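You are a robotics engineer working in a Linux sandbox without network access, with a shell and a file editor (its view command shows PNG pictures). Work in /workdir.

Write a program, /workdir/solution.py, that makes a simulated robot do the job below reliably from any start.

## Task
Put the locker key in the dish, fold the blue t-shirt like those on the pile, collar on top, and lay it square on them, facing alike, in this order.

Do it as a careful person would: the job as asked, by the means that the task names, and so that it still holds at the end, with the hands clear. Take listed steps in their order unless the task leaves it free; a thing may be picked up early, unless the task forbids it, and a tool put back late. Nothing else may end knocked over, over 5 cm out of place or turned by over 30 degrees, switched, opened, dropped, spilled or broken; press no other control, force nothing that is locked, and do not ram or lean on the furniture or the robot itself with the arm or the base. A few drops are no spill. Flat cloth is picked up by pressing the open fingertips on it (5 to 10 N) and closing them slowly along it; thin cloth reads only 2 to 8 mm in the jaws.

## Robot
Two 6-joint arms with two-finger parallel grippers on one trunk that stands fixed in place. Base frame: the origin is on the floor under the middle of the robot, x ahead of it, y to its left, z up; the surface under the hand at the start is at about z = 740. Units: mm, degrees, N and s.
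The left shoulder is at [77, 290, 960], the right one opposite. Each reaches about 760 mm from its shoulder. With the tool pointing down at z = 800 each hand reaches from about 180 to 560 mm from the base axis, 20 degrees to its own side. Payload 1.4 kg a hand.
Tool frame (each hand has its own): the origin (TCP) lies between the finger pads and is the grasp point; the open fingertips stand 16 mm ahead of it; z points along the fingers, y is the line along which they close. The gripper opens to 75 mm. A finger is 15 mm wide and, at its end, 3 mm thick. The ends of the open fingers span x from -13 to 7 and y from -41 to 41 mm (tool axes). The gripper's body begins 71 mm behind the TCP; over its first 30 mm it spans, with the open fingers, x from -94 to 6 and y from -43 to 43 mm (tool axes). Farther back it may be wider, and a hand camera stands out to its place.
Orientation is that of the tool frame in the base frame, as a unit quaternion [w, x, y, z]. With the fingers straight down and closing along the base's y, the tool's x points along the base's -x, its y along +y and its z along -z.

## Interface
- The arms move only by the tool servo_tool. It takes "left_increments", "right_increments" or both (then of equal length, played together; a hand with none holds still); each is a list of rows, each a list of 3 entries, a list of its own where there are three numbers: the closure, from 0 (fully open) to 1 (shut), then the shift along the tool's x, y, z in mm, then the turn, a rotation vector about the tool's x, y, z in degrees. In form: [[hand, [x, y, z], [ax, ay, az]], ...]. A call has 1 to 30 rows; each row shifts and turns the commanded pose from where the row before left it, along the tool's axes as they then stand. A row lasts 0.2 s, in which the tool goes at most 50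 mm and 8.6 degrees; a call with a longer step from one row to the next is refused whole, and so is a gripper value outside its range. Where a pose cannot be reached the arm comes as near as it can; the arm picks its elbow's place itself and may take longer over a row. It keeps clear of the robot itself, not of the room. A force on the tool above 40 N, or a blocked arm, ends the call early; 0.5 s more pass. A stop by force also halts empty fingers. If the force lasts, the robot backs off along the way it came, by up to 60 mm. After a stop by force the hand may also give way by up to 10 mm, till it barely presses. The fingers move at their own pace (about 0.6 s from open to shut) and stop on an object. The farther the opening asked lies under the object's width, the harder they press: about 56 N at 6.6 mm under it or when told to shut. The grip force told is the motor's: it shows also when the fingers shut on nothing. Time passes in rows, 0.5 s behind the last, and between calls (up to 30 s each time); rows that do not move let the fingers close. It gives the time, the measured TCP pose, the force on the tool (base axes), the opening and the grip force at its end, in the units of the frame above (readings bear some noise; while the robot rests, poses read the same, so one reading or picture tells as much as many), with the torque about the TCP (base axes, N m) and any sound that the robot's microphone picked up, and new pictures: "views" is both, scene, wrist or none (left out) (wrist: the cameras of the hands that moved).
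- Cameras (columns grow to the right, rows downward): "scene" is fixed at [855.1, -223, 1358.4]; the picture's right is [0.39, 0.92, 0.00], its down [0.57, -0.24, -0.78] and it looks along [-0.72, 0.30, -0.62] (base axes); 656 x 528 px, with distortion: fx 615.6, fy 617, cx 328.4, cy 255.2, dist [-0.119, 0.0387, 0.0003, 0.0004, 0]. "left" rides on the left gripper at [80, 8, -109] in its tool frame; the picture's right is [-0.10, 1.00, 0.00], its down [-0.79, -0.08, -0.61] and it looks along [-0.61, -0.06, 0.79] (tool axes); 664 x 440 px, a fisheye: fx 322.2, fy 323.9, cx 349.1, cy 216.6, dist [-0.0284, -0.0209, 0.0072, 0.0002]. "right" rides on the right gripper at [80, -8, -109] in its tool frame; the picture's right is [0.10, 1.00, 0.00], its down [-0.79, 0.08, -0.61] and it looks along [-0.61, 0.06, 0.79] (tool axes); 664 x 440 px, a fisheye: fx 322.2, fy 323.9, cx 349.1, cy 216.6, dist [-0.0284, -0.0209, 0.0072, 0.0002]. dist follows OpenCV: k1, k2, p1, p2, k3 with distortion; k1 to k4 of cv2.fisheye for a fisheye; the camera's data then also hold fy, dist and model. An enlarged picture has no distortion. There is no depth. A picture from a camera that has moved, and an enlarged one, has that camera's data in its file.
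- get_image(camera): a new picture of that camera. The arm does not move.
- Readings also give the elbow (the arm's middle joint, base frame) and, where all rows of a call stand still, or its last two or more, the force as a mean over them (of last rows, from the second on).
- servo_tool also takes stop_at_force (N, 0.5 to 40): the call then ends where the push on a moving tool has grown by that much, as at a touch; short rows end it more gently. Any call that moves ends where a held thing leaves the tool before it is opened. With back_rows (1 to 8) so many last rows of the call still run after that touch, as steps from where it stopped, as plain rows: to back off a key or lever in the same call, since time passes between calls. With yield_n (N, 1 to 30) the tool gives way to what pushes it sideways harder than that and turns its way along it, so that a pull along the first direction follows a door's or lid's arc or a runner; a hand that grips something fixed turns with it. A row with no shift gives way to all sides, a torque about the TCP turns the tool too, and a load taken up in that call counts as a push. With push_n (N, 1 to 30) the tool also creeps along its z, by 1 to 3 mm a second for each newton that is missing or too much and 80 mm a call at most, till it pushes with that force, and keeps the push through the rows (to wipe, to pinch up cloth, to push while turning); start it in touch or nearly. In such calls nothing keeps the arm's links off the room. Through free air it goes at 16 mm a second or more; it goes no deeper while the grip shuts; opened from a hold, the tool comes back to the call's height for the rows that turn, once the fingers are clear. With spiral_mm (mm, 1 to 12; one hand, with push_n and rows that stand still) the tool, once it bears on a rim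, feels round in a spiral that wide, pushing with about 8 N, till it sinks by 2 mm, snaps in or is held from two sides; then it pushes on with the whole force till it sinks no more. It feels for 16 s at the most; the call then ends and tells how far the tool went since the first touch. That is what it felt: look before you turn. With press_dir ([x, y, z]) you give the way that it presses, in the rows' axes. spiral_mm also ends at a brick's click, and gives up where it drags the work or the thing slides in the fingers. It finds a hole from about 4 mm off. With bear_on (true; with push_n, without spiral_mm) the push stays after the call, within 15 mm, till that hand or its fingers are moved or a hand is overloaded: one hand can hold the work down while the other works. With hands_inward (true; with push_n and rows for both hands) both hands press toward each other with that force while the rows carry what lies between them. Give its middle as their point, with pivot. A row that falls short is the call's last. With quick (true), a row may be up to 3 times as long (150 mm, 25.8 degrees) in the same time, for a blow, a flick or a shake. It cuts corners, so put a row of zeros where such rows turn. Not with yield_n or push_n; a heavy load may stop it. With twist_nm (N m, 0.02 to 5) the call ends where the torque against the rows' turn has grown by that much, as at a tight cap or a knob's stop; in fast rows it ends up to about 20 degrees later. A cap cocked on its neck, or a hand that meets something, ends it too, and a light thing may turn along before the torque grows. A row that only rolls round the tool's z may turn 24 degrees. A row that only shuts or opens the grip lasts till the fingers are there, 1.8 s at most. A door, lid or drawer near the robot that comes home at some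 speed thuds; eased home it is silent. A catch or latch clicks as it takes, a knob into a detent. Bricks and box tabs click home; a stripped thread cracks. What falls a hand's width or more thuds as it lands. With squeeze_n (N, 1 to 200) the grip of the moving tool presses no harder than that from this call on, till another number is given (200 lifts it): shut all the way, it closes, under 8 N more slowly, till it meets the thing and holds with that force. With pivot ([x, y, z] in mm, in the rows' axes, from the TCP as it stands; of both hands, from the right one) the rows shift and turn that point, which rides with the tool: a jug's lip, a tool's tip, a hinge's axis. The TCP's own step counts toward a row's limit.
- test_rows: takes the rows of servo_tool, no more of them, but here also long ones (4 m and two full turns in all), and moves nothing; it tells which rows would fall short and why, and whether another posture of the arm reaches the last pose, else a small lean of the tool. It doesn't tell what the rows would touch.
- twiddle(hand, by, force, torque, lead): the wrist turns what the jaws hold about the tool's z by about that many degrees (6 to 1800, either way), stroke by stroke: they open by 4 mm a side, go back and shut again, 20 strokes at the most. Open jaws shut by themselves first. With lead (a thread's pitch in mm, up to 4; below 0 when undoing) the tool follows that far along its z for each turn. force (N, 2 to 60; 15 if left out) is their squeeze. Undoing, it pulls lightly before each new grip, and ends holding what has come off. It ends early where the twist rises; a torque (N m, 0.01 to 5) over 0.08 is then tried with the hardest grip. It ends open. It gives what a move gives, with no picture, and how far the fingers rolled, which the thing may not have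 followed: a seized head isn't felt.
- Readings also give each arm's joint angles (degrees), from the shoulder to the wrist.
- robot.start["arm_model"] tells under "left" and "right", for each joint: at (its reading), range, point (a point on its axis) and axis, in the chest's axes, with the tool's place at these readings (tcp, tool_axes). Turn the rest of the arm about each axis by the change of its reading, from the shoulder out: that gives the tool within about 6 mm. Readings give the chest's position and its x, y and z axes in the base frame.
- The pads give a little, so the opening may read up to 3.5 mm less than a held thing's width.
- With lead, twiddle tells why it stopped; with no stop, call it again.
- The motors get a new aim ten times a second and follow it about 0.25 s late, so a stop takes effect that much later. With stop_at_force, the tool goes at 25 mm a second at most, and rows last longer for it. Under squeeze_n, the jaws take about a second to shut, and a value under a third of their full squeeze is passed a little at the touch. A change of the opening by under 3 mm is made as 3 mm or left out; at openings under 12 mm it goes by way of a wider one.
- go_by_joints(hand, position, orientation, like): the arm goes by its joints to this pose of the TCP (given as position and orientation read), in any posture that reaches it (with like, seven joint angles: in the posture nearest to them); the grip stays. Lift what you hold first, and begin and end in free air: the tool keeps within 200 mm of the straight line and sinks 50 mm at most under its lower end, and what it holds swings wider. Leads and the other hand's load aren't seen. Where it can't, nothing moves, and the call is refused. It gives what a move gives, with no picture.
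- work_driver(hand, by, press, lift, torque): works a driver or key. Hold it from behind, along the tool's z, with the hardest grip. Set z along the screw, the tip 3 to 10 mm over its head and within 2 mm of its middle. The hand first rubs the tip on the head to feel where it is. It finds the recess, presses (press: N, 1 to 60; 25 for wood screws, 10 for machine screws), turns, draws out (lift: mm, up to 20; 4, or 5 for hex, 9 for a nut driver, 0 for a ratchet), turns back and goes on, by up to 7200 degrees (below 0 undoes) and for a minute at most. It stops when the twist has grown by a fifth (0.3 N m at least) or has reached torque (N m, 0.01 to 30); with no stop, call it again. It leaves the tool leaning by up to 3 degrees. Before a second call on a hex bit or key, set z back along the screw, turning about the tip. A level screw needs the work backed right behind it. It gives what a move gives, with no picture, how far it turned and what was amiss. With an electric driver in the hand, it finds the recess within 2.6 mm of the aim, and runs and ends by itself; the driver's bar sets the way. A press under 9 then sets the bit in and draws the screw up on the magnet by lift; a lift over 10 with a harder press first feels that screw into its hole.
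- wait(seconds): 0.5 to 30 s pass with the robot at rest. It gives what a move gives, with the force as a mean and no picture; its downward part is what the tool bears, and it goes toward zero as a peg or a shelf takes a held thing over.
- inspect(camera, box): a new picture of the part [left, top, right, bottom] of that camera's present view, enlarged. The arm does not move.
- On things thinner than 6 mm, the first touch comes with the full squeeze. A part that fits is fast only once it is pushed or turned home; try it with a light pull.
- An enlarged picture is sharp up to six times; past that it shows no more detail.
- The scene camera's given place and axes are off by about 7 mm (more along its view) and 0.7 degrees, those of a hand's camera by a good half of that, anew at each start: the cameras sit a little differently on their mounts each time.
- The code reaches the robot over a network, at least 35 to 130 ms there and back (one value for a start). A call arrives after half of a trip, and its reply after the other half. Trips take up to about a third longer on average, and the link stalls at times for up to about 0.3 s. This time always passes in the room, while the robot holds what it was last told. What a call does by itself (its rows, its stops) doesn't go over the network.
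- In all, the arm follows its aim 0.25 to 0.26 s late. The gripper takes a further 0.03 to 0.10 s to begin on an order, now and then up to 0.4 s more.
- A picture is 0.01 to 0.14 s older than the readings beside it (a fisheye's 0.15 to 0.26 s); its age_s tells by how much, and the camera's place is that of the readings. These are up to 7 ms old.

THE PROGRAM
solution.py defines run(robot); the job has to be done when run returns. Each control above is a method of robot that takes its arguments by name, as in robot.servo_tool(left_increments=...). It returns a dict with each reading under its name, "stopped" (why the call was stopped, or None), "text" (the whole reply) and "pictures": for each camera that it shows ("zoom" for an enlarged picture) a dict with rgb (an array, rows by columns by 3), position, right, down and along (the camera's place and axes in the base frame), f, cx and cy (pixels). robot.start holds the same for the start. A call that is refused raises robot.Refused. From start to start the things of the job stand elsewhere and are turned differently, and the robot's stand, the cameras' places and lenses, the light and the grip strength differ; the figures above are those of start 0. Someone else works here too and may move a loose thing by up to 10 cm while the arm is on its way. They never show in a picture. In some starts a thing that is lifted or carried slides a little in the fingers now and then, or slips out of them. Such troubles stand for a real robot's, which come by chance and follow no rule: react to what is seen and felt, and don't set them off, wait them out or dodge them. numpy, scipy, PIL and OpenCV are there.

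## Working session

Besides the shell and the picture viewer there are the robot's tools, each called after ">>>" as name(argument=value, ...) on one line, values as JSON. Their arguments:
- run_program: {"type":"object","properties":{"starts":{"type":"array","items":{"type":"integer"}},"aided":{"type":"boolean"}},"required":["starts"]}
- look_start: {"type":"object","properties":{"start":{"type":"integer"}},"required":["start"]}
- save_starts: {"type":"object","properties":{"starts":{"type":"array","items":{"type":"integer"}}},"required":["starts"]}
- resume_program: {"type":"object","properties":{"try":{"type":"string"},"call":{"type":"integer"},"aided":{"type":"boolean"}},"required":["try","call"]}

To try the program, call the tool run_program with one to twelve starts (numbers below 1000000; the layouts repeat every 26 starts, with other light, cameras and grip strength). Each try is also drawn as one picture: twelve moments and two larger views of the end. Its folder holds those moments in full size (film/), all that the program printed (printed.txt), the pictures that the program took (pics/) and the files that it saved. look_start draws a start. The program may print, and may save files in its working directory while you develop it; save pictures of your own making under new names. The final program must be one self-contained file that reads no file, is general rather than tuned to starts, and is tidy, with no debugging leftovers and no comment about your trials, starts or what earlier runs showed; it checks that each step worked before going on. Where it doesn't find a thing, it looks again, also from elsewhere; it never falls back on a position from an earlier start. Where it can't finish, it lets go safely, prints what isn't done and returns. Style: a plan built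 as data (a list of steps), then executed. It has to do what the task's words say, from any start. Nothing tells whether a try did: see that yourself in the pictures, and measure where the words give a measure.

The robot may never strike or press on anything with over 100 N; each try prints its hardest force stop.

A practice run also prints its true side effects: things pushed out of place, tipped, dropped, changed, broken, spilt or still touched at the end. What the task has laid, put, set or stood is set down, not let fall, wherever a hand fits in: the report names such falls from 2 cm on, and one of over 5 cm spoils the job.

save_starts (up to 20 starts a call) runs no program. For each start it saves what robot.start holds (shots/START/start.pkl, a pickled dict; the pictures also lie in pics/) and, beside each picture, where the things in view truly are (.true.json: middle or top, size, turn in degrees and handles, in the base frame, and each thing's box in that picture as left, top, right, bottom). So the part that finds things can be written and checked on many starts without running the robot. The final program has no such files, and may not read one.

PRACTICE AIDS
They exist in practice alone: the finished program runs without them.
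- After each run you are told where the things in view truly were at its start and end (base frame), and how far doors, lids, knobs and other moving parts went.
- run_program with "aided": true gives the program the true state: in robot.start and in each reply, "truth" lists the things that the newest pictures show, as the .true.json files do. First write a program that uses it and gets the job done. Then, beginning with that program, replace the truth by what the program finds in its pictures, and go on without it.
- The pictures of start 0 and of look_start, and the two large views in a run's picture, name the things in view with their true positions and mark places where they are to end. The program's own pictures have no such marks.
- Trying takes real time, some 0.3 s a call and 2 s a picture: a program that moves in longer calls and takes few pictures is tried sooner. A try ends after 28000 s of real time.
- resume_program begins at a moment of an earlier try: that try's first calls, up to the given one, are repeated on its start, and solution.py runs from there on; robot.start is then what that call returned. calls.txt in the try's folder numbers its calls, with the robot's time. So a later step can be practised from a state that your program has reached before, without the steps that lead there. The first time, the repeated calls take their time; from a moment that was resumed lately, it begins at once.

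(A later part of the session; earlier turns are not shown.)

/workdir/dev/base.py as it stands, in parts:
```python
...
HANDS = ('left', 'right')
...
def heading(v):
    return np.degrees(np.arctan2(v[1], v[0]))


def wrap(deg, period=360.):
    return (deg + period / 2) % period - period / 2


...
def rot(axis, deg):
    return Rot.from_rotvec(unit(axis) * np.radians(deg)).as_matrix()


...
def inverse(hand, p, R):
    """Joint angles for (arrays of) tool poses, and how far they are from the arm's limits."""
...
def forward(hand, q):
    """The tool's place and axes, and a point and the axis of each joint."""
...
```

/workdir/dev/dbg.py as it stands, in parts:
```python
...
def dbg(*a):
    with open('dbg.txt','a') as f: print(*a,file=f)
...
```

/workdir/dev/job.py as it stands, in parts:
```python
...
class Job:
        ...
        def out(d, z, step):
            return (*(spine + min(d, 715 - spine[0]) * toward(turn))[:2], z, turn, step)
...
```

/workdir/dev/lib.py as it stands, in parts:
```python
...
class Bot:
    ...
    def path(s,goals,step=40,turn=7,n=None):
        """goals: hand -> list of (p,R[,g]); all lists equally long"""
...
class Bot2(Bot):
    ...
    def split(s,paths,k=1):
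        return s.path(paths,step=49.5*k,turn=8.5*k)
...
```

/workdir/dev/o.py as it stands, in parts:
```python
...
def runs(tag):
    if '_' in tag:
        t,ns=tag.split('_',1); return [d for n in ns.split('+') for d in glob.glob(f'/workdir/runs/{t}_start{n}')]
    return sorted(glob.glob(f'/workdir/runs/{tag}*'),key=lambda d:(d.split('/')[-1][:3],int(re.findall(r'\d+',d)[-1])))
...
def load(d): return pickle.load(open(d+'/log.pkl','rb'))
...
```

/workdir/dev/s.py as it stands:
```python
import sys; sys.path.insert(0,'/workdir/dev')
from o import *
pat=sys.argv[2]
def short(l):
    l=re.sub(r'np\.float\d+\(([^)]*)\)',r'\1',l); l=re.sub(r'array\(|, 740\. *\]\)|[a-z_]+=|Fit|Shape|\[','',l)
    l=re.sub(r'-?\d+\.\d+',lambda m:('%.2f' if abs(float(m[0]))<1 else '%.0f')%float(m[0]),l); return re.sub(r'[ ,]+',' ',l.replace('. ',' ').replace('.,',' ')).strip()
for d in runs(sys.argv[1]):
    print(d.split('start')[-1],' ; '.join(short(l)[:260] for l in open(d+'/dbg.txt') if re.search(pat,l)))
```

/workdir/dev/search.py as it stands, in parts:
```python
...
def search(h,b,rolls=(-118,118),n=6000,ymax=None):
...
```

```bash
cd /workdir; python3 dev/o.py 021 4 480 250,750,-620,-120 laid:r; cp view/s.png view/a.png; python3 dev/s.py 021 '^(push|pile|STOP|resync|TROUB|laid|== pile_back)' | sed 's/.*== pile_back//' | cut -c1-1300 | head -6
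```

```text
missing /workdir/runs/021_start238 laid:r
 ; push -172 -95 -20 77.] 0 -0.99 31 6 -30 0 ] ; resync right 1 -0.10 -0.10] ; pile ( 535 -428 740 ]) -14) ( 550 -444 740.]) -22 0.48) ; push -127 130 -110 45.] 0 -2 73 -13 -15 0 ] ; resync right 0.40 -0 -0.80] ; pile ( 530 -484 740 ]) 8) ( 528 -496 740.]) 9 0.52) ; push -63 -130 70 59.] 0 -9 17 25 14 0 ] ; STOP the arm stopped: stopped in row 4 (right hand): the force on the tool passed its limit at 40 N (the readings are from after the stop); the commanded pose is now the measured one ; resync right 2 6 -8] ; pile ( 542 -439 740 ]) 5) ( 528 -496 740.]) 9 0.52) ; push -127 -130 70 35.] 11 -7 13 19 17 0 ] ; resync right 1 1 2] ; pile ( 538 -463 740 ]) -1) ( 540 -462 740.]) -2 0.49) ; push 0 -130 70 20.] 0 -5 -82 34 14 0 ] ; resync right 0.20 2 1] ; pile ( 547 -443 740 ]) 1) ( 546 -430 740.]) -0.55 0.49) ; pile ( 546 -430 740.]) -0.55) ( 546 -428 740.]) 0.45 0.51) ; laid ( 548 -428 740 ]) -0.08 351 261 -0.85 8 1)
 ; push -175 -48 -20 100.] 0 -2 34 5 -30 0 ] ; STOP the arm stopped: stopped in row 13 (right hand): the force on the tool passed its limit at 40 N (the readings are from after the stop); the commanded pose is now the measured one ; resync right 0.70 2 2] ; pile ( 524 -430 740 ]) -18) ( 482 -368 740.]) -54 0.37) ; push -130 131 -70 100.] 0 -7 -55 -3 -21 0 ] ; STOP the arm stopped: stopped in row 23 (right hand): the force on the tool passed its limit at 40 N (the readings are from after the stop); the commanded pose is now the measured one ; resync right 0.70 -3 -5] ; pile ( 450 -461 740 ]) -24) ( 444 -460 740.]) -32 0.45) ; push -175 48 -20 77.] 0 -1 -115 26 -24 0 ] ; TROUBLE the arm stopped: out of reach
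 ; push 131 -134 70 59.] 0 0.89 -72 30 -1 0 ] ; STOP the arm stopped: stopped in row 5 (right hand): the force on the tool passed its limit at 40 N (the readings are from after the stop); the commanded pose is now the measured one ; resync right 12 2 -2] ; pile ( 501 -346 740 ]) -33) ( 450 -364 740.]) -72 0.45) ; push 131 -134 70 45.] 0 0.88 -68 30 -0.80 0 ] ; resync right -2 2 2] ; pile ( 493 -354 740 ]) -41) ( 506 -342 740.]) -40 0.41) ; push -131 134 -110 59.] 0 -8 48 -4 -6 0 ] ; resync right 2 2 0.50] ; pile ( 468 -386 740 ]) -0.87) ( 486 -392 740.]) -8 0.32) ; pile ( 486 -392 740.]) -8) ( 486 -392 740.]) -8 0.34) ; laid ( 488 -394 740 ]) -18 355 297 -2 17 -31)
 ; push -170 -93 -20 77.] 0 -2 20 -3 -30 0 ] ; STOP the arm stopped: stopped in row 14 (right hand): the force on the tool passed its limit at 40 N (the readings are from after the stop); the commanded pose is now the measured one ; resync right 5 -5 -2] ; pile ( 487 -444 740 ]) -32) ( 446 -408 740.]) -64 0.36) ; push -170 -93 -20 77.] 0 -2 31 3 -30 0 ] ; STOP the arm stopped: stopped in row 10 (right hand): the force on the tool passed its limit at 40 N (the readings are from after the stop); the commanded pose is now the measured one ; resync right 1 0.20 -0 ] ; pile ( 482 -474 740 ]) -19) ( 464 -416 740.]) -57 0.29) ; TROUBLE the pile is not in sight
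 ; push -171 -97 0 130.] 0 0.40 25 14 -27 0 ] ; resync right 0.90 -1 2 ] ; pile ( 572 -448 740 ]) -12) ( 562 -442 740.]) -18 0.35) ; push -126 132 -90 45.] 0 2 -15 -9 -28 0 ] ; STOP the arm stopped: stopped in row 19 (right hand): the force on the tool passed its limit at 40 N (the readings are from after the stop); the commanded pose is now the measured one ; resync right 2 -5 0.20] ; pile ( 557 -486 740 ]) 4) ( 578 -506 740.]) 4 0.34) ; pile ( 578 -506 740.]) 4) ( 580 -504 740.]) 3 0.34) ; laid ( 571 -506 740 ]) -0.67 325 278 -0.15 15 -25)
 ; push -173 -96 -20 59.] 7 -2 32 4 -30 0 ] ; STOP the arm stopped: stopped in row 8 (right hand): the force on the tool passed its limit at 40 N (the readings are from after the stop); the commanded pose is now the measured one ; resync right 0.20 0.90 -0.90] ; pile ( 518 -414 740 ]) -26) ( 496 -364 740.]) -60 0.42) ; push -173 -96 -20 59.] 6 -0.76 31 5 -30 0 ] ; STOP the arm stopped: stopped in row 11 (right hand): the force on the tool passed its limit at 40 N (the readings are from after the stop); the commanded pose is now the measured one ; resync right 5 -0.80 -4] ; pile ( 522 -415 740 ]) -25) ( 506 -374 740.]) -58 0.45) ; push -173 -48 -20 35.] 6 -2 35 6 -29 0 ] ; STOP the arm stopped: stopped in row 12 (right hand): the force on the tool passed its limit at 40 N (the readings are from after the stop); the commanded pose is now the measured one ; resync right 6 -2 -2] ; pile ( 517 -407 740 ]) -44) ( 520 -390 740.]) -56 0.46) ; push -173 -96 -20 27.] 20 -0.91 34 7 -29 0 ] ; STOP the arm stopped: stopped in row 11 (right hand): the force on the tool passed its limit at 40 N (the readings are from after the stop); the commanded pose is now the measured one ; resync right 4 -2 -2] ; pile ( 530 -414 740 ]) -40) ( 526 -406 740.]) -57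 0.47) ; push -173 -96 -20 16.] 16 -2 37 7 -2
```

View /workdir/view/a.png

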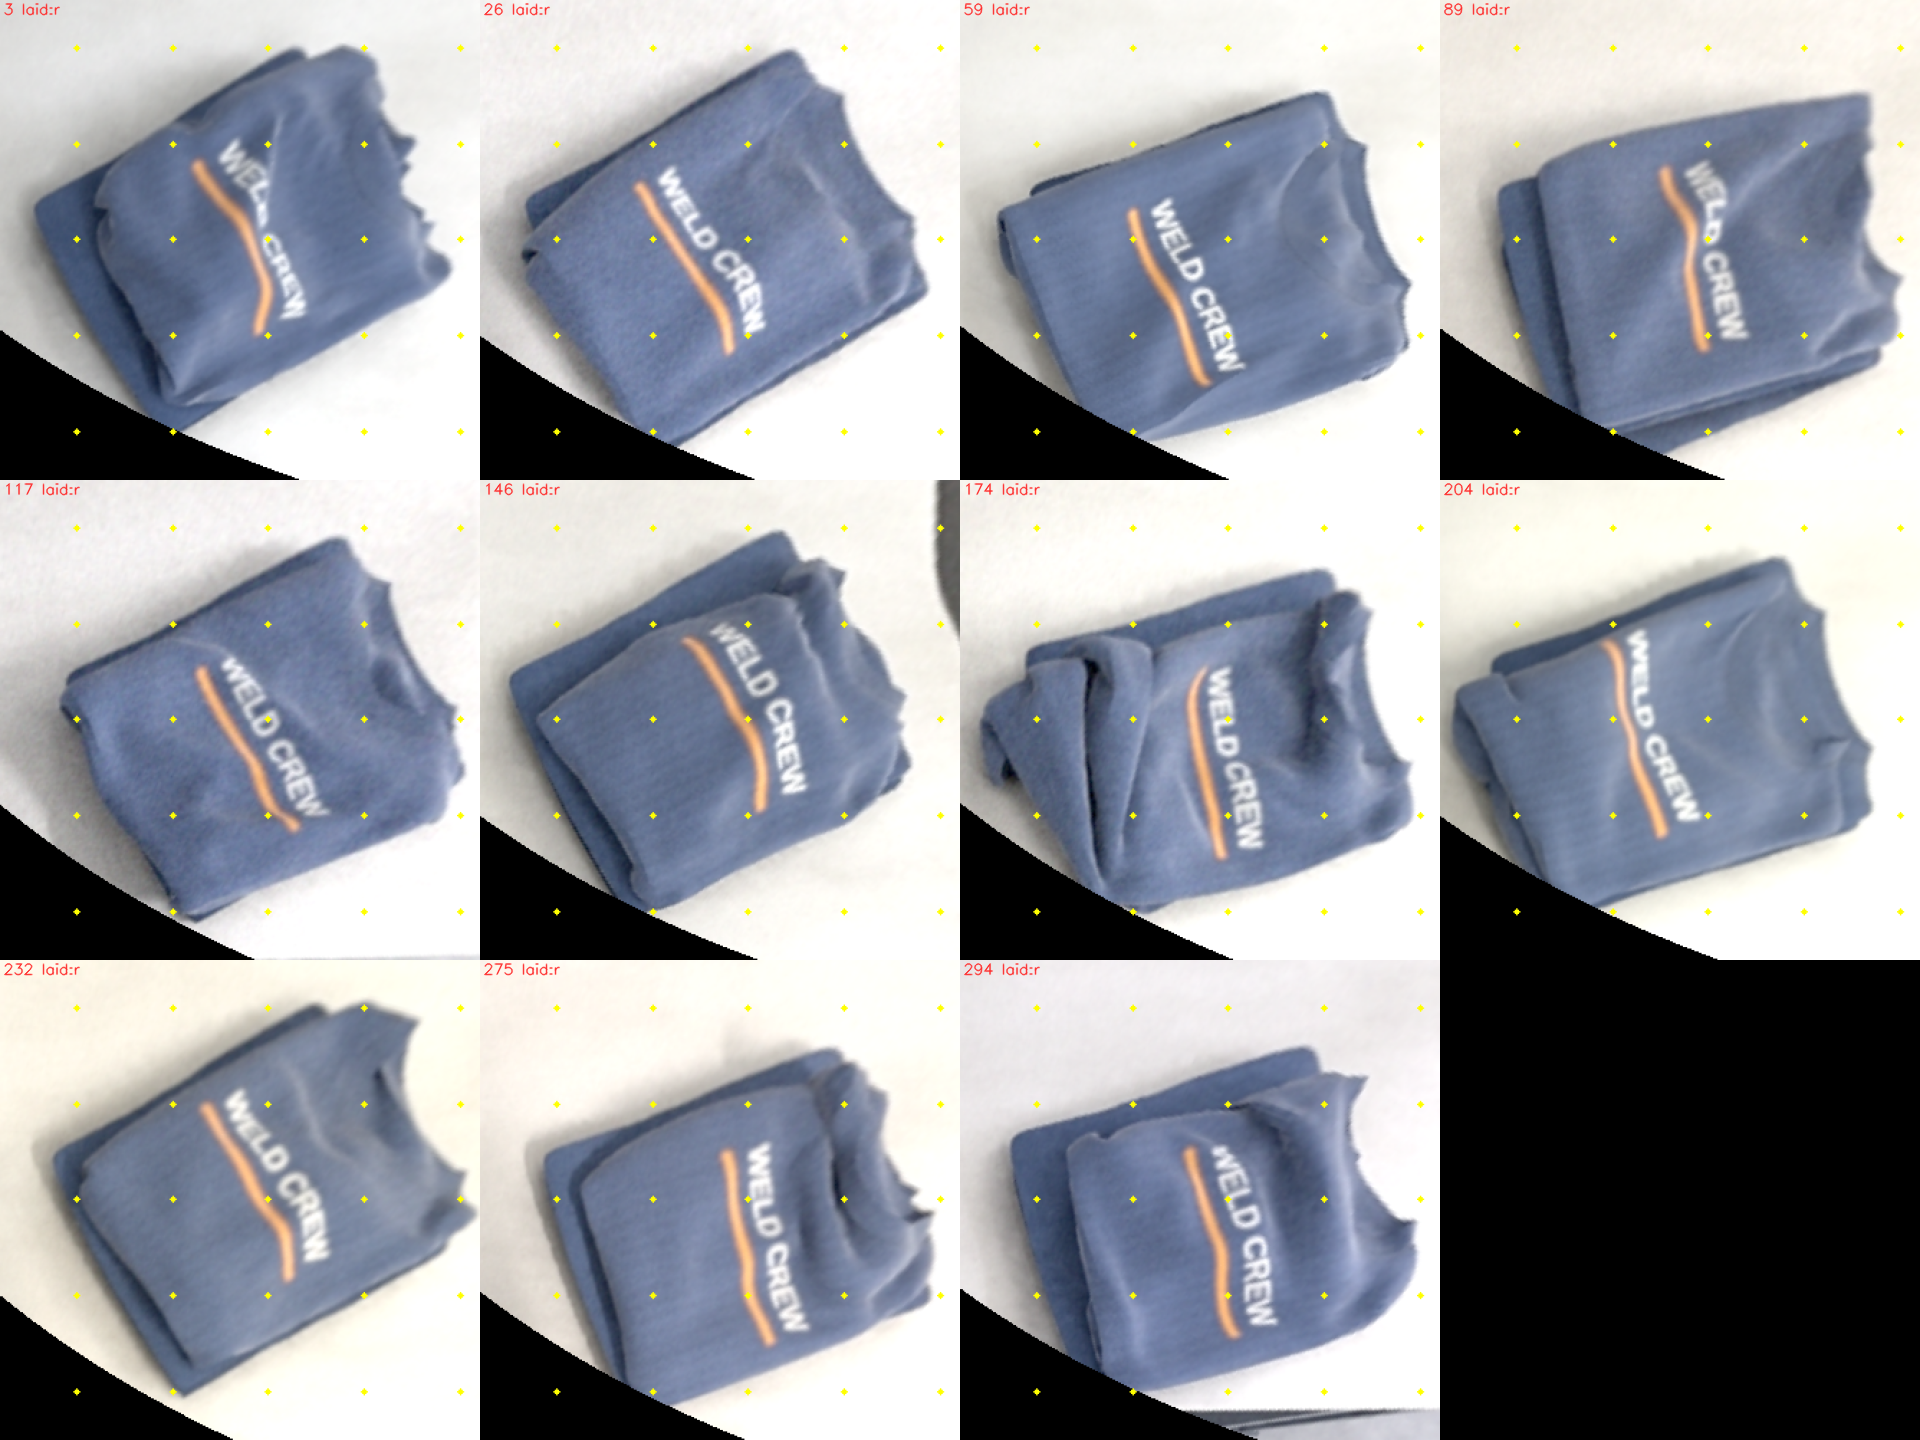

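```bash
cd /workdir; cat > dev/t.py <<'E'
import sys; sys.path.insert(0,'/workdir/dev')
from o import *
for d in runs(sys.argv[1]):
    log=load(d); on=False; n=0
    for l in open(d+'/dbg.txt'):
        if l.startswith('=='): on='pile_back' in l
        if l[0]=='#': n=int(l[1:].split()[0])
        if on and l.startswith('push'):
            if n+2>=len(log): continue
            a,b=log[n+1],log[n+2]
            def tip(r):
                p=np.array(r['right_position']); R=Rot.from_quat(np.roll(r['right_orientation'],-1)).as_matrix()
                p,R=forward('right',inverse('right',p,R)[0]+r['offsets']['right'])[:2]
                return p+16*R[:,2],R
            (ta,Ra),(tb,Rb)=tip(a),tip(b)
            m=re.search(r'row (\d+)',b['stopped'] or '')
            print(d.split('start')[-1],n,'z0 %.0f z1 %.0f'%(ta[2]-740,tb[2]-740),'lean %.0f'%np.degrees(np.arccos(-Ra[2,2])),'xdir %.0f leandir %.0f'%(heading(Ra[:,0]),heading(Ra[:,2])),'moved',(tb-ta)[:2].round(),'F',np.round(a['right_contact_force']),np.round(b['right_contact_force']),'STOP '+m[1] if m else '')
E
python3 dev/t.py 021; echo; python3 dev/t.py 019 | head -40
```

```text
3 66 z0 8 z1 7 lean 30 xdir -152 leandir -77 moved [  27. -253.] F [-1.  0.  2.] [-3.  2.  3.] 
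3 72 z0 8 z1 2 lean 17 xdir -107 leandir -121 moved [-119. -125.] F [-6. -2.  1.] [3. 4. 1.] 
3 78 z0 10 z1 4 lean 31 xdir -164 leandir 20 moved [ 1. 12.] F [1. 0. 1.] [1. 0. 0.] STOP 4
3 83 z0 10 z1 3 lean 26 xdir -169 leandir 28 moved [-4. 85.] F [ 1. -1.  0.] [ 3. -8.  2.] 
3 88 z0 14 z1 11 lean 39 xdir 100 leandir 17 moved [35. 59.] F [-4.  4.  2.] [-2. -1.  1.] 
26 62 z0 7 z1 4 lean 30 xdir -149 leandir -79 moved [  4. -69.] F [ 0. -0.  2.] [-0. -0.  1.] STOP 13
26 67 z0 8 z1 7 lean 20 xdir 126 leandir -75 moved [-113.  -99.] F [-9. -4.  1.] [-2.  1. -0.] STOP 23
26 72 z0 181 z1 179 lean 60 xdir 67 leandir -23 moved [-0. -0.] F [-0.  4.  2.] [-2. -0.  1.] 
59 65 z0 8 z1 10 lean 30 xdir 106 leandir -2 moved [17.  2.] F [-0. -0.  3.] [-0. -0. -0.] STOP 5
59 70 z0 7 z1 9 lean 31 xdir 109 leandir -2 moved [179.  -7.] F [-0.  0.  6.] [-8.  6.  1.] 
59 75 z0 10 z1 5 lean 6 xdir -132 leandir -25 moved [-159.  -94.] F [-7. -4.  1.] [3. 8. 4.] 
89 62 z0 7 z1 6 lean 30 xdir -163 leandir -94 moved [ -6. -59.] F [-2. -2.  2.] [-1.  0.  1.] STOP 14
89 67 z0 7 z1 6 lean 30 xdir -152 leandir -82 moved [  7. -40.] F [-1. -1.  2.] [-1.  0.  0.] STOP 10
117 77 z0 12 z1 9 lean 30 xdir -155 leandir -61 moved [  72. -250.] F [0. 1. 6.] [-2.  3. -1.] 
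117 83 z0 10 z1 7 lean 29 xdir 167 leandir -96 moved [ -55. -105.] F [-4. -0.  0.] [1. 0. 1.] STOP 19
146 72 z0 9 z1 10 lean 30 xdir -151 leandir -79 moved [ 10. -23.] F [-1.  3.  6.] [-2. -1.  1.] STOP 8
146 77 z0 9 z1 11 lean 30 xdir -152 leandir -79 moved [ 14. -39.] F [-2.  1.  8.] [-2. -1.  2.] STOP 11
146 82 z0 9 z1 11 lean 30 xdir -148 leandir -76 moved [ 13. -46.] F [-0.  2.  6.] [-0.  1.  1.] STOP 12
146 87 z0 8 z1 10 lean 30 xdir -149 leandir -74 moved [ 14. -38.] F [-3.  0.  5.] [-1.  0.  0.] STOP 11
146 92 z0 8 z1 10 lean 30 xdir -146 leandir -76 moved [ 6. -9.] F [-0.  0.  4.] [0. 0. 0.] STOP 4
146 97 z0 8 z1 9 lean 30 xdir -149 leandir -73 moved [ 11. -31.] F [-2.  1.  4.] [-1.  1.  2.] STOP 8
146 102 z0 7 z1 10 lean 30 xdir -151 leandir -76 moved [ 12. -63.] F [-1.  0.  6.] [ 0.  0. -0.] STOP 13
146 107 z0 9 z1 9 lean 30 xdir -139 leandir -71 moved [ 14. -47.] F [-3. -0.  4.] [0. 6. 3.] 
146 112 z0 8 z1 11 lean 29 xdir -145 leandir -70 moved [ 11. -19.] F [-3. -0.  4.] [-2. -1.  2.] STOP 5
174 62 z0 9 z1 6 lean 30 xdir -165 leandir -92 moved [-2. -6.] F [-0. -1.  2.] [ 1. -0.  1.] STOP 3
174 67 z0 8 z1 11 lean 31 xdir 109 leandir -2 moved [230. -13.] F [-0.  0.  2.] [-6.  2.  1.] 
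174 72 z0 7 z1 6 lean 19 xdir 149 leandir -56 moved [-125. -150.] F [-6. -3.  0.] [ 0. -0.  2.] STOP 27
204 58 z0 10 z1 9 lean 30 xdir -160 leandir -89 moved [  3. -58.] F [0. 2. 4.] [-0. -0.  1.] STOP 14
204 63 z0 9 z1 10 lean 30 xdir -163 leandir -89 moved [  6. -35.] F [-0.  0.  4.] [-0.  1.  0.] STOP 11
204 68 z0 10 z1 9 lean 30 xdir -163 leandir -89 moved [  3. -48.] F [-1.  0.  5.] [-0.  1.  1.] STOP 13
204 73 z0 9 z1 12 lean 30 xdir -165 leandir -88 moved [  4. -17.] F [-2. -0.  4.] [ 1.  1. -0.] STOP 6
204 78 z0 9 z1 9 lean 30 xdir -164 leandir -88 moved [  4. -43.] F [-0.  1.  3.] [-1. -1.  1.] STOP 12
204 83 z0 10 z1 12 lean 30 xdir -156 leandir -87 moved [  9. -25.] F [-0.  2.  4.] [-0. -1.  1.] STOP 8
204 88 z0 10 z1 12 lean 30 xdir -156 leandir -87 moved [  6. -31.] F [-0.  1.  4.] [-2. -1.  1.] STOP 9
204 93 z0 10 z1 12 lean 31 xdir 111 leandir 1 moved [176.  -1.] F [0. 1. 2.] [-8.  3.  2.] 
204 98 z0 10 z1 11 lean 10 xdir -129 leandir -27 moved [-86. -42.] F [-0.  2.  3.] [8. 6. 6.] 
232 65 z0 7 z1 8 lean 30 xdir -147 leandir -79 moved [ 11. -49.] F [-1. -0.  1.] [1. 0. 0.] STOP 12
232 70 z0 5 z1 7 lean 29 xdir -150 leandir -77 moved [ 10. -52.] F [-1. -1.  1.] [1. 1. 0.] STOP 11
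232 75 z0 6 z1 8 lean 29 xdir -138 leandir -70 moved [ 14. -48.] F [-1. -1.  3.] [-1. -1.  2.] STOP 11
232 80 z0 5 z1 7 lean 29 xdir -148 leandir -72 moved [   9. -121.] F [0. 1. 3.] [-0. -1.  1.] STOP 18
232 85 z0 9 z1 6 lean 14 xdir -129 leandir -37 moved [-195. -151.] F [-10.  -1.   2.] [4. 5. 1.] 
275 62 z0 6 z1 10 lean 31 xdir 108 leandir 0 moved [182.   1.] F [-1.  0.  2.] [-3.  2.  0.] 
275 67 z0 7 z1 5 lean 8 xdir -135 leandir -32 moved [-165. -103.] F [ 4.  1. -0.] [-4. -0.  2.] STOP 28
275 72 z0 9 z1 8 lean 30 xdir 172 leandir -115 moved [-21. -46.] F [-2. -1.  2.] [-2. -1.  2.] STOP 12
275 77 z0 12 z1 7 lean 36 xdir 101 leandir 25 moved [36. 56.] F [ 1. -1.  0.] [ 3. -7.  1.] 
275 82 z0 286 z1 9 lean 22 xdir -136 leandir -40 moved [ 18. -27.] F [-2.  0.  0.] [-2. -0.  1.] 
294 66 z0 10 z1 14 lean 31 xdir 103 leandir -2 moved [258.  19.] F [-1. -0.  3.] [-2. -0.  1.] 
294 72 z0 6 z1 3 lean 18 xdir -117 leandir -38 moved [-110. -168.] F [-3. -0.  2.] [ 0.  0. -1.] STOP 29

3 54 z0 11 z1 18 lean 8 xdir 95 leandir -83 moved [ 153. -421.] F [0. 2. 2.] [-4.  4.  0.] 
3 58 z0 14 z1 11 lean 14 xdir -87 leandir -26 moved [ 21. -81.] F [-11.  -3.   1.] [-5.  1.  1.] 
3 62 z0 12 z1 19 lean 25 xdir 65 leandir -12 moved [57. 68.] F [ 2. -1.  0.] [ 4. -6.  2.] 
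3 66 z0 13 z1 14 lean 8 xdir 99 leandir -78 moved [ -2. -57.] F [0. 1. 2.] [-3.  4.  4.] 
3 70 z0 20 z1 20 lean 8 xdir -129 leandir 47 moved [31. 48.] F [-0.  1.  7.] [-1. -2.  5.] 
3 74 z0 40 z1 37 lean 12 xdir 116 leandir -17 moved [-41.  78.] F [-5.  3. 10.] [ 3. -5. 12.] 
3 78 z0 14 z1 3 lean 8 xdir -122 leandir -118 moved [ -89. -125.] F [ 4.  1. -0.] [ 2.  2. -2.] 
3 82 z0 18 z1 18 lean 9 xdir -131 leandir 45 moved [31. 50.] F [-0.  0.  7.] [-3. -2.  4.] 
26 54 z0 14 z1 14 lean 8 xdir 97 leandir -77 moved [  19. -254.] F [-2. -1.  2.] [-3.  2.  2.] 
26 58 z0 15 z1 8 lean 12 xdir -165 leandir -21 moved [-165.  -39.] F [ 3.  0. -0.] [-1.  0.  1.] STOP 10
146 57 z0 16 z1 15 lean 8 xdir 102 leandir -71 moved [  36. -206.] F [-1.  1.  2.] [-3.  4.  2.] 
146 61 z0 15 z1 8 lean 10 xdir -164 leandir -17 moved [-251. -106.] F [2. 1. 1.] [ 4.  1. -2.] 
146 65 z0 12 z1 12 lean 22 xdir 64 leandir -29 moved [8. 7.] F [-8. 10.  2.] [ 1. -2. -0.] STOP 4
174 54 z0 19 z1 18 lean 7 xdir 95 leandir -79 moved [   1. -129.] F [-2.  1.  5.] [1. 4. 7.] 
174 58 z0 10 z1 1 lean 9 xdir -145 leandir -23 moved [-136.  -63.] F [-10.  -2.   0.] [6. 3. 1.] 
174 62 z0 27 z1 27 lean 8 xdir -142 leandir 25 moved [197. 145.] F [-0.  1.  4.] [-1. -2.  4.] 
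174 66 z0 11 z1 21 lean 12 xdir 124 leandir -27 moved [ 74. -86.] F [-10.  -2.   0.] [-15.   2.   2.] 
232 61 z0 307 z1 13 lean 27 xdir -138 leandir -5 moved [35. -1.] F [1. 3. 2.] [1. 1. 1.] 
232 67 z0 12 z1 7 lean 10 xdir -135 leandir -26 moved [-47. -50.] F [-12.  -2.   1.] [6. 2. 1.] 
232 71 z0 24 z1 24 lean 9 xdir -170 leandir 4 moved [260.  79.] F [-2.  1.  6.] [-11.   4.   3.] 
232 75 z0 13 z1 14 lean 8 xdir 109 leandir -65 moved [  55. -114.] F [-1.  0.  2.] [-8.  3.  2.] 
232 79 z0 14 z1 11 lean 8 xdir 79 leandir -97 moved [ -53. -150.] F [ 0. -0.  1.] [0. 2. 2.] 
238 57 z0 30 z1 29 lean 8 xdir 98 leandir -80 moved [  97. -346.] F [-3. -1. 24.] [-7.  6.  9.] 
238 61 z0 15 z1 16 lean 13 xdir -100 leandir -35 moved [ -10. -116.] F [-0. -0.  1.] [-0.  3.  1.] 
275 54 z0 14 z1 6 lean 10 xdir -132 leandir -5 moved [-233. -220.] F [-3.  1. -0.] [ 2.  1. -1.] 
275 58 z0 26 z1 16 lean 20 xdir 62 leandir -18 moved [115. 163.] F [-4.  3.  2.] [-8.  4.  2.] 
275 62 z0 16 z1 4 lean 8 xdir -100 leandir -93 moved [ -38. -104.] F [0. 0. 2.] [ 4.  2. -1.] 
275 66 z0 18 z1 17 lean 8 xdir -139 leandir 34 moved [48. 53.] F [-0.  0.  5.] [-2. -4.  6.] 
275 70 z0 45 z1 43 lean 15 xdir 120 leandir -24 moved [-42.  64.] F [-10.   7.   8.] [ 6. -6. 11.] 
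275 74 z0 13 z1 7 lean 8 xdir -106 leandir -101 moved [-42. -88.] F [-2.  0.  2.] [ 1.  2. -1.] 
275 78 z0 44 z1 42 lean 9 xdir 126 leandir -31 moved [-53.  66.] F [ 1. -1.  9.] [ 4. -5.  9.] 
275 82 z0 41 z1 41 lean 6 xdir 111 leandir 12 moved [-26.  70.] F [ 0. -1.  7.] [ 2. -7. 12.] 
```

```bash
cd /workdir; ls runs/021_start146; cat runs/021_start146/printed.txt | head; ls runs/021_start146/film; python3 - <<'E'
import pickle
log=pickle.load(open('/workdir/runs/021_start146/log.pkl','rb'))
for r in log:
    if r.get('stopped'): print(r['text']); break
for t in log[0]['truth']: print(t)
E
```

```text
calls.txt
dbg.txt
film
film.png
log.pkl
pics
printed.txt
solution.py
the pile does not come where it should
00_0s.png
01_20s.png
02_46s.png
03_67s.png
04_94s.png
05_118s.png
06_156s.png
07_180s.png
08_225s.png
09_274s.png
10_343s.png
11_397s.png
t: 248.6
left_position: [294.0, 434.4, 1249.5]
left_orientation: [0.4, 0.378, 0.798, 0.247]
left_contact_force: [0.3, -0.9, 0.5]
left_torque: [-0.01, 0.0, 0.01]
left_finger_gap: 74.6
left_finger_force: 0.1
left_joint angles: [-36.3, -20.2, 0.0, 71.6, 76.4, 65.6, -74.9]
left_elbow: [3.0, 257.8, 1208.0]
right_position: [338.9, -216.8, 752.9]
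right_orientation: [0.013, -0.255, 0.942, -0.217]
right_contact_force: [-1.7, -1.1, 0.9]
right_torque: [-0.03, -0.06, -0.04]
right_finger_gap: 0.0
right_finger_force: 0.2
right_joint angles: [30.2, 38.7, 0.0, 114.9, 31.7, 114.7, 1.1]
right_elbow: [219.8, -207.0, 1166.1]
right joints allow a turn about the tool's z of: [120.0, -120.0]
chest position: [0.1, -0.2, 960.0]
chest axes: [[1.0, 0.0, 0.0], [0.0, 1.0, 0.0], [0.0, 0.0, 1.0]]
stops so far: 1, the hardest at 40 N
stopped in row 8 (right hand): the force on the tool passed its limit at 40 N (the readings are from after the stop); the commanded pose is now the measured one
{'name': 'locker key', 'centre': [367.0, -302.0, 748.0], 'size': [58.0, 34.0, 17.0], 'yaw': 67.0, 'tilt': 0, 'foot_top_z': [740.0, 757.0]}
{'name': 'dish', 'top': [380.0, 266.0, 744.0], 'size': [94.0, 94.0], 'yaw': -117.0}
{'name': 'blue t-shirt', 'centre': [467.0, -84.0, 755.0], 'corners': [[648.0, 204.0, 742.0], [287.0, 176.0, 742.0], [454.0, -315.0, 773.0], [496.0, -310.0, 783.0]], 'top_z': 803.0, 'own_corners': [[648.0, 204.0, 742.0], [287.0, 176.0, 742.0], [372.0, -88.0, 741.0], [561.0, -69.0, 741.0]], 'lies_open': 0.39, 'neck': [453.0, -171.0, 772.0]}
{'name': 'dish', 'centre': [380.0, 266.0, 752.0], 'size': [110.0, 110.0, 25.0], 'yaw': -117.0, 'tilt': 0, 'foot_top_z': [740.0, 765.0]}
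{'name': 'folded blue t-shirt', 'centre': [476.0, -539.0, 769.0], 'size': [286.0, 372.0, 20.0], 'yaw': -88.0, 'tilt': 0, 'foot_top_z': [760.0, 779.0]}
{'name': 'folded blue t-shirt', 'centre': [494.0, -545.0, 749.0], 'size': [286.0, 372.0, 20.0], 'yaw': -91.0, 'tilt': 0, 'foot_top_z': [736.0, 762.0]}
```

```bash
cd /workdir; cat runs/0*/dbg.txt | grep -o "passed its limit at [0-9]* N" | sort | uniq -c; cat runs/0*/dbg.txt | grep -o "hardest at [0-9]* N" | sort | uniq -c; grep -n -A12 "== pile_back" runs/021_start204/dbg.txt | cut -c1-330; cat dev/push_019.py | head -60; grep -n -A22 "def push_pile" dev/job_019.py
```

```text
    125 passed its limit at 40 N
    276 hardest at 40 N
91:== pile_back
92-push [-173.  -99.  -20.   59.] 0 -1.3312723042172365 22.014374417086493 [ -0.2 -30.    0. ]
93-#59 t=220.6 (7s)  | l [ 301  434 1258] e[2 0 1] F[ 0  1 -1] g72.7 | r [ 323 -162  752] e[2 1 7] F[0 2 4] g0.0  
94-#60 t=223.9 (30s)  | l [ 301  434 1258] e[2 0 1] F[0 0 0] g72.7 | r [ 324 -222  756] e[ 32 160  -7] F[0 0 1] g0.0 stopped in row 14 (right hand): the force on the tool passed its limit at 40 N (the readings are from after the stop); the commanded pose is now the measured one ['stops so far: 1, the hardest at 40 N', 'stopped i
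95-STOP the arm stopped: stopped in row 14 (right hand): the force on the tool passed its limit at 40 N (the readings are from after the stop); the commanded pose is now the measured one
96-#61 t=225.7 (25s)  | l [ 301  434 1258] e[2 0 1] F[ 0  1 -1] g72.7 | r [ 324 -199  919] e[-2 -5 -5] F[ 0 -2 -2] g0.0  ['stops so far: 1, the hardest at 40 N']
97-#62 t=231.6 (15s) r | l [ 301  434 1258] e[2 0 1] F[-1  0 -1] g72.7 | r [ 346 -118 1335] e[2 4 0] F[1 0 0] g75.0  ['stops so far: 1, the hardest at 40 N']
98-resync right [2.  3.9 0.1]
99-#63 t=232.4 (2s)  | l [ 301  434 1258] e[2 0 1] F[0 0 0] g72.7 | r [ 346 -119 1335] e[2 4 0] F[1 1 2] g75.0  ['stops so far: 1, the hardest at 40 N']
100-pile (array([ 479.2, -399.2,  740. ]), np.float64(-34.853706418962496)) Fit(at=array([ 468., -354.,  740.]), angle=-70.8537064189625, score=0.5435225963592529)
101-push [-173.  -99.  -20.   59.] 0 -0.2694105551275546 19.854624763773565 [ -0.5 -30.    0. ]
102-#64 t=239.0 (6s)  | l [ 301  434 1258] e[2 0 1] F[ 0  0 -1] g72.7 | r [ 331 -169  752] e[2 3 7] F[0 0 4] g0.0  ['stops so far: 1, the hardest at 40 N']
103-#65 t=241.9 (22s)  | l [ 301  434 1258] e[2 0 1] F[0 0 0] g72.7 | r [ 336 -206  754] e[ 38 185  -9] F[0 1 0] g0.0 stopped in row 11 (right hand): the force on the tool passed its limit at 40 N (the readings are from after the stop); the commanded pose is now the measured one ['stops so far: 2, the hardest at 40 N', 'stopped 


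# ---------------------------------------------------------------- sliding the pile (points of the table as complex numbers)
FRICTION_RADIUS = 150.
TOP_LEVER = .5              # pressing on top draws the middle of the friction toward the fingers
STAND_OFF = 35.
Push = namedtuple('Push', 'point way lever amount')


def flat(p):
    return p[0] + 1j * p[1]


def slid(push):
    """How the pile's middle shifts, in the pile's own axes, and how it turns under (arrays of) pushes."""
    turn = push.amount * push.lever * (np.conj(push.point) * push.way).imag / FRICTION_RADIUS ** 2
    return (1 - push.lever) * push.point * (1 - np.exp(1j * turn)) \
        + push.way * push.amount * np.exp(.5j * turn) * np.sinc(turn / 2 / np.pi), turn


def next_push(pile, goal, nearest, leftmost, from_top):
    """The first of the two pushes by the right hand that bring the pile best to the goal."""
    a, b = pile.length / 2, pile.width / 2
    spots = [(side * (depth + 1j * along), -side * np.exp(1j * slant), 1.)
             for side, depth, half in ((-1, a, b - 35), (1j, b, a - 45), (-1j, b, a - 45))
             for along in np.linspace(-half, half, 5) for slant in (-.35, 0, .35)]
    if from_top:
        spots = [(x, np.exp(1j * np.radians(k)), TOP_LEVER) for x in (50 - a, 0, a - 65) for k in range(0, 360, 15)]
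    pushes = Push(*(np.array(c) for c in zip(*[(*s, d) for s in spots for d in np.geomspace(12, 260, 14)])))
    shift, turn = slid(pushes)
    base, corners = flat((60, -300)), [x * a + 1j * y * b for x in (-1, 1) for y in (-1, 1)]

    def outcome(at, angle):
        axis, end, end_axis = np.exp(1j * angle), at + np.exp(1j * angle) * shift, np.exp(1j * (angle + turn))
        bad = (end.real < nearest) | (np.max([(end + end_axis * c).imag for c in corners], 0) > leftmost)
        for middle, ax, back in ((at, axis, STAND_OFF * (not from_top)), (end, end_axis, 0)):
            arm = middle + ax * (pushes.point - back * pushes.way) - base
            inward = -(ax * pushes.way * np.conj(arm)).real / abs(arm) * (not from_top)
            bad = bad | (abs(arm) > 660) | (arm.real < 200) | (inward * (abs(arm) - 480) > 50)
        miss = np.hypot(abs(end - flat(goal.at)), 150 * (angle + turn - np.radians(goal.angle)))
        return end, angle + turn, miss, .04 * pushes.amount + 1e3 * bad

    at, angle, miss, effort = outcome(flat(pile.at), np.radians(pile.angle))
    later = sum(outcome(at[:, None], angle[:, None])[2:]).min(1) + 8
    return Push(*(c[np.argmin(effort + .15 * miss + np.minimum(miss, later))] for c in pushes))


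def push_path(pile, push):
    """The places that the fingertips pass, and the heading of the push at each."""
    shift, turn = slid(push._replace(amount=np.linspace(0, push.amount, int(push.amount / 16) + 2)))
    axis = np.exp(1j * np.radians(pile.angle))
    points = flat(pile.at) + axis * (shift + np.exp(1j * turn) * push.point)
    after = pile._replace(at=level(pile.at + vec((axis * shift[-1]).real, (axis * shift[-1]).imag, 0)),
                          angle=pile.angle + np.degrees(turn[-1]))
    return [vec(p.real, p.imag, TABLE) for p in points], pile.angle + np.degrees(np.angle(push.way) + turn), after
```

```bash
cd /workdir; cat > dev/t2.py <<'E'
import sys; sys.path.insert(0,'/workdir/dev')
from o import *
def piles(r):
    t=sorted([t for t in r.get('truth',[]) if t['name'].startswith('folded')],key=lambda t:t['centre'][2])
    return t if len(t)==2 else None
for d in runs(sys.argv[1]):
    log=load(d); on=False; n=0; out=[]
    for l in open(d+'/dbg.txt'):
        if l.startswith('=='): on='pile_back' in l or 'fetch' in l or 'onto' in l; tag=l[3:5]
        if l[0]=='#': n=int(l[1:].split()[0])
        if on and l.startswith('push'): out.append('P%d'%n)
        if on and l.startswith('pile'):
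            t=piles(log[n]) or piles(log[n-1])
            if t:
                a,b=t; rel=(np.array(b['centre'])-a['centre'])@rot(Z,a['yaw']+90)
                out.append('%s[%d %d %d|%d %d %d]'%(tag,*a['centre'][:2],wrap(a['yaw']+90,180),*rel[:2],wrap(b['yaw']-a['yaw'])))
    print(d.split('start')[-1],' '.join(out))
E
python3 dev/t2.py 019; echo; python3 dev/t2.py 021; python3 - <<'E'
import sys; sys.path.insert(0,'/workdir/dev')
from o import *
E=[]
for d in runs('021'):
    log=load(d)
    for r in log[1:]:
        for h in HANDS:
            if r['stopped'] or 'cmd' not in r: continue
            q=np.delete(r[h+'_joint angles'],2); qc=inverse(h,*r['cmd'][h])[0]
            if r[h+'_position'][2]>800: E.append(q-qc)
E=np.array(E); print(np.percentile(E,[3,10,25,50,75,90,97],axis=0).round(2).tolist())
E
```

```text
3 fe[558 -452 10|-15 1 2] P33 fe[578 -350 -29|-9 8 -1] P37 fe[462 -436 -57|-7 17 -2] P41 fe[447 -387 -65|-13 20 -1] P54 pi[552 -437 0|3 20 20] P58 pi[545 -469 -6|0 1 15] P62 pi[549 -424 5|0 -1 18] P66 pi[555 -451 12|1 2 17] P70 pi[588 -440 2|0 1 18] P74 pi[601 -423 -13|0 5 17] P78 pi[595 -465 12|1 1 17] P82 pi[628 -457 1|0 1 17]
26 P33 fe[513 -394 -50|-7 14 0] P37 fe[510 -370 -57|-10 16 -1] P41 fe[488 -377 -62|-10 18 -1] P54 pi[532 -592 -56|-8 15 0] P58
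59 fe[507 -408 1|-15 3 3] P33 fe[456 -512 -29|-8 0 3] P37 fe[442 -350 -61|-11 13 2] P41 fe[468 -368 -62|-6 14 2]
89 P33 fe[541 -375 -36|-7 4 2] P37 fe[436 -405 -54|-7 9 2] P41 fe[444 -380 -67|-10 14 1] P45 fe[464 -368 -61|-9 12 1]
117 
146 P40 fe[498 -387 -49|-11 16 -2] P44 fe[495 -365 -54|-12 20 -3] P57 pi[544 -541 -51|-11 18 -2] P61 pi[534 -561 -27|-14 -16 18] P65
174 fe[573 -401 -2|-18 7 2] P33 fe[506 -528 -42|-6 0 1] P37 fe[473 -374 -70|-18 11 -1] P41 fe[483 -357 -66|-15 13 -1] P54 pi[523 -464 -56|-13 10 -1] P58 pi[497 -505 -34|-13 0 1] P62 pi[564 -372 14|-20 4 1] P66 pi[571 -400 1|-23 -12 -7]
204 fe[488 -428 -7|-17 12 2] P33 fe[450 -536 -41|-7 4 3] P37 fe[414 -367 -71|-13 10 2] P41 fe[446 -375 -62|-9 11 2] P45 fe[458 -372 -62|-9 11 2] P49 fe[458 -372 -62|-9 11 2] P53 fe[458 -372 -62|-9 11 2] P57 fe[459 -372 -62|-10 10 2] P61 fe[459 -372 -62|-10 10 2]
232 P40 fe[548 -377 -46|-8 9 1] P44 fe[488 -409 -58|-9 11 1] P48 fe[481 -382 -63|-9 13 1] P61 P67 pi[456 -453 -61|0 5 0] P71 pi[544 -365 -3|-9 0 1] P75 pi[549 -450 -12|-3 -11 -1] P79 pi[558 -529 11|-2 -18 -1]
238 P40 fe[556 -386 -48|-9 11 -1] P44 fe[460 -370 -63|-10 16 -1] P57 pi[583 -458 10|-18 6 -1] P61 pi[579 -545 4|-21 -5 -1]
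275 fe[503 -432 15|-13 6 2] P33 fe[488 -537 -16|-14 0 2] P37 fe[479 -383 -65|-17 16 -2] P41 fe[489 -361 -62|-17 16 -2] P54 pi[475 -467 -29|14 -38 16] P58 pi[470 -383 10|2 -29 19] P62 pi[469 -470 21|8 -18 19] P66 pi[528 -438 11|4 -27 19] P70 pi[525 -404 4|2 -30 18] P74 pi[523 -443 17|5 -21 19] P78 pi[531 -413 1|3 -27 19] P82 pi[543 -378 -9|1 -20 19]
294 fe[555 -435 -1|-18 5 3] P33 fe[517 -541 -29|-9 -7 1] P37 fe[487 -408 -66|-12 7 -1] P41 fe[481 -361 -63|-14 6 -1]

3 P29 fe[593 -361 -32|-7 4 1] P33 fe[506 -426 -57|-6 10 1] P37 fe[495 -399 -61|-10 12 0] P41 fe[486 -380 -60|-9 12 0] fo[486 -380 -60|-9 12 0] P66 P72 P78 P83 P88
26 P29 fe[422 -408 -46|-16 17 0] P33 fe[463 -421 -66|-14 26 -3] P37 fe[492 -399 -58|-12 24 -3] fo[492 -399 -58|-12 24 -3] P62 P67 P72
59 P29 fe[482 -505 -28|-9 -3 1] P33 fe[480 -374 -65|-11 12 0] P37 fe[477 -409 -70|-11 8 -2] fo[477 -409 -70|-11 8 -2] P65 P70 P75
89 P29 fe[586 -420 -29|-5 16 -4] P33 fe[441 -419 -58|-4 25 -5] P37 fe[446 -395 -66|-10 32 -7] fo[446 -395 -66|-10 32 -7] P62 P67
117 P36 fe[543 -391 -32|-13 6 -2] P40 fe[474 -453 -47|-11 11 -2] P44 fe[470 -411 -63|-14 17 -2] P48 fe[478 -380 -58|-14 17 -2] P52 fe[474 -417 -63|-14 17 -2] fo[474 -417 -63|-14 17 -2] P77 P83
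146 P36 fe[463 -427 -40|-7 5 2] P40 fe[492 -392 -62|-9 14 1] P44 fe[503 -368 -62|-9 14 1] fo[503 -368 -62|-9 14 1] P72 P77 P82 P87 P92 P97 P102 P107 P112
174 P29 fe[470 -492 -32|-9 -2 1] P33 fe[463 -377 -69|-14 9 0] P37 fe[489 -399 -76|-18 3 1] fo[489 -399 -76|-18 3 1] P62 P67 P72
204 P29 fe[422 -497 -34|-8 0 2] P33 fe[482 -390 -72|-13 8 2] fo[482 -390 -72|-13 8 2] P58 P63 P68 P73 P78 P83 P88 P93 P98
232 P36 fe[461 -382 -43|-11 9 1] P40 fe[510 -408 -61|-9 16 1] fo[510 -408 -61|-9 16 1] P65 P70 P75 P80 P85
238 P36 fe[472 -388 -45|-12 10 1] P40 fe[470 -454 -57|-11 14 1] P44 fe[465 -397 -67|-15 18 0] fo[465 -397 -67|-15 18 0]
275 P29 fe[505 -552 -25|-8 -11 -1] P33 fe[443 -379 -66|-14 5 -2] P37 fe[474 -395 -68|-13 5 -2] fo[474 -395 -68|-13 5 -2] P62 P67 P72 P77 P82
294 P29 fe[583 -368 -28|-7 3 0] P33 fe[428 -426 -52|-6 11 1] P37 fe[451 -394 -71|-12 15 -2] P41 fe[468 -379 -72|-12 15 -2] fo[468 -379 -72|-12 15 -2] P66 P72
[[-1.04, -1.25, -1.21, -1.27, -1.54, -1.24], [-0.52, -0.7, -0.66, -0.89, -0.92, -0.74], [-0.29, -0.23, -0.25, -0.6, -0.58, -0.46], [-0.04, 0.05, 0.21, -0.36, -0.32, -0.25], [0.15, 0.42, 0.6, 0.01, 0.01, 0.18], [0.45, 0.79, 1.08, 0.52, 0.34, 0.46], [0.7, 1.18, 1.96, 1.44, 0.8, 0.77]]
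```

View /workdir/runs/021_start89/film.png

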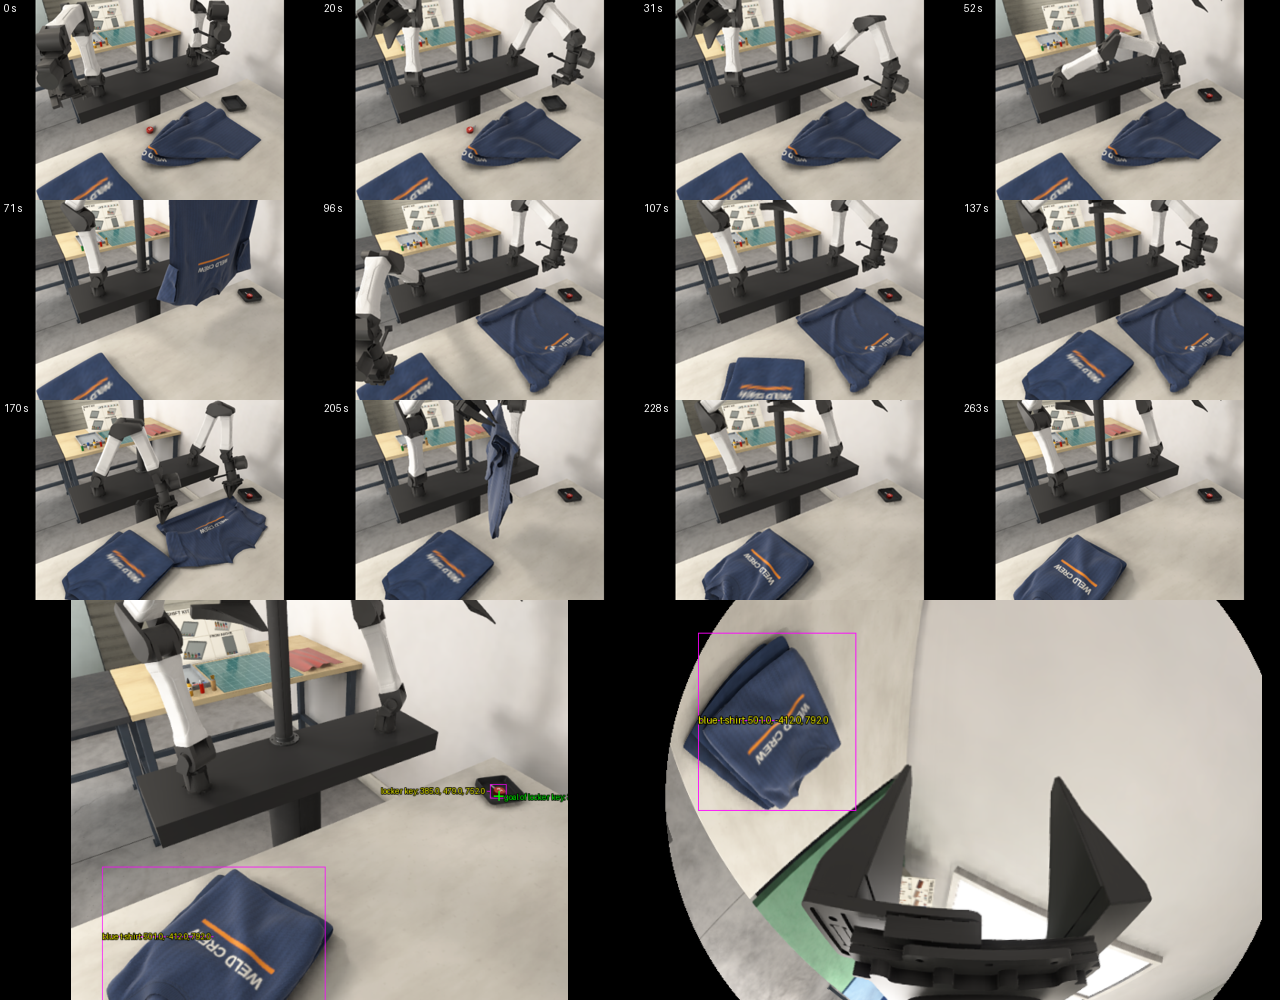

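```bash
cd /workdir; python3 dev/o.py 021 4 420 250,830,-760,-180 -1:r; cp view/s.png view/a.png
```

```text
missing /workdir/runs/021_start26 -1:r
missing /workdir/runs/021_start89 -1:r
missing /workdir/runs/021_start146 -1:r
missing /workdir/runs/021_start204 -1:r
missing /workdir/runs/021_start238 -1:r
```

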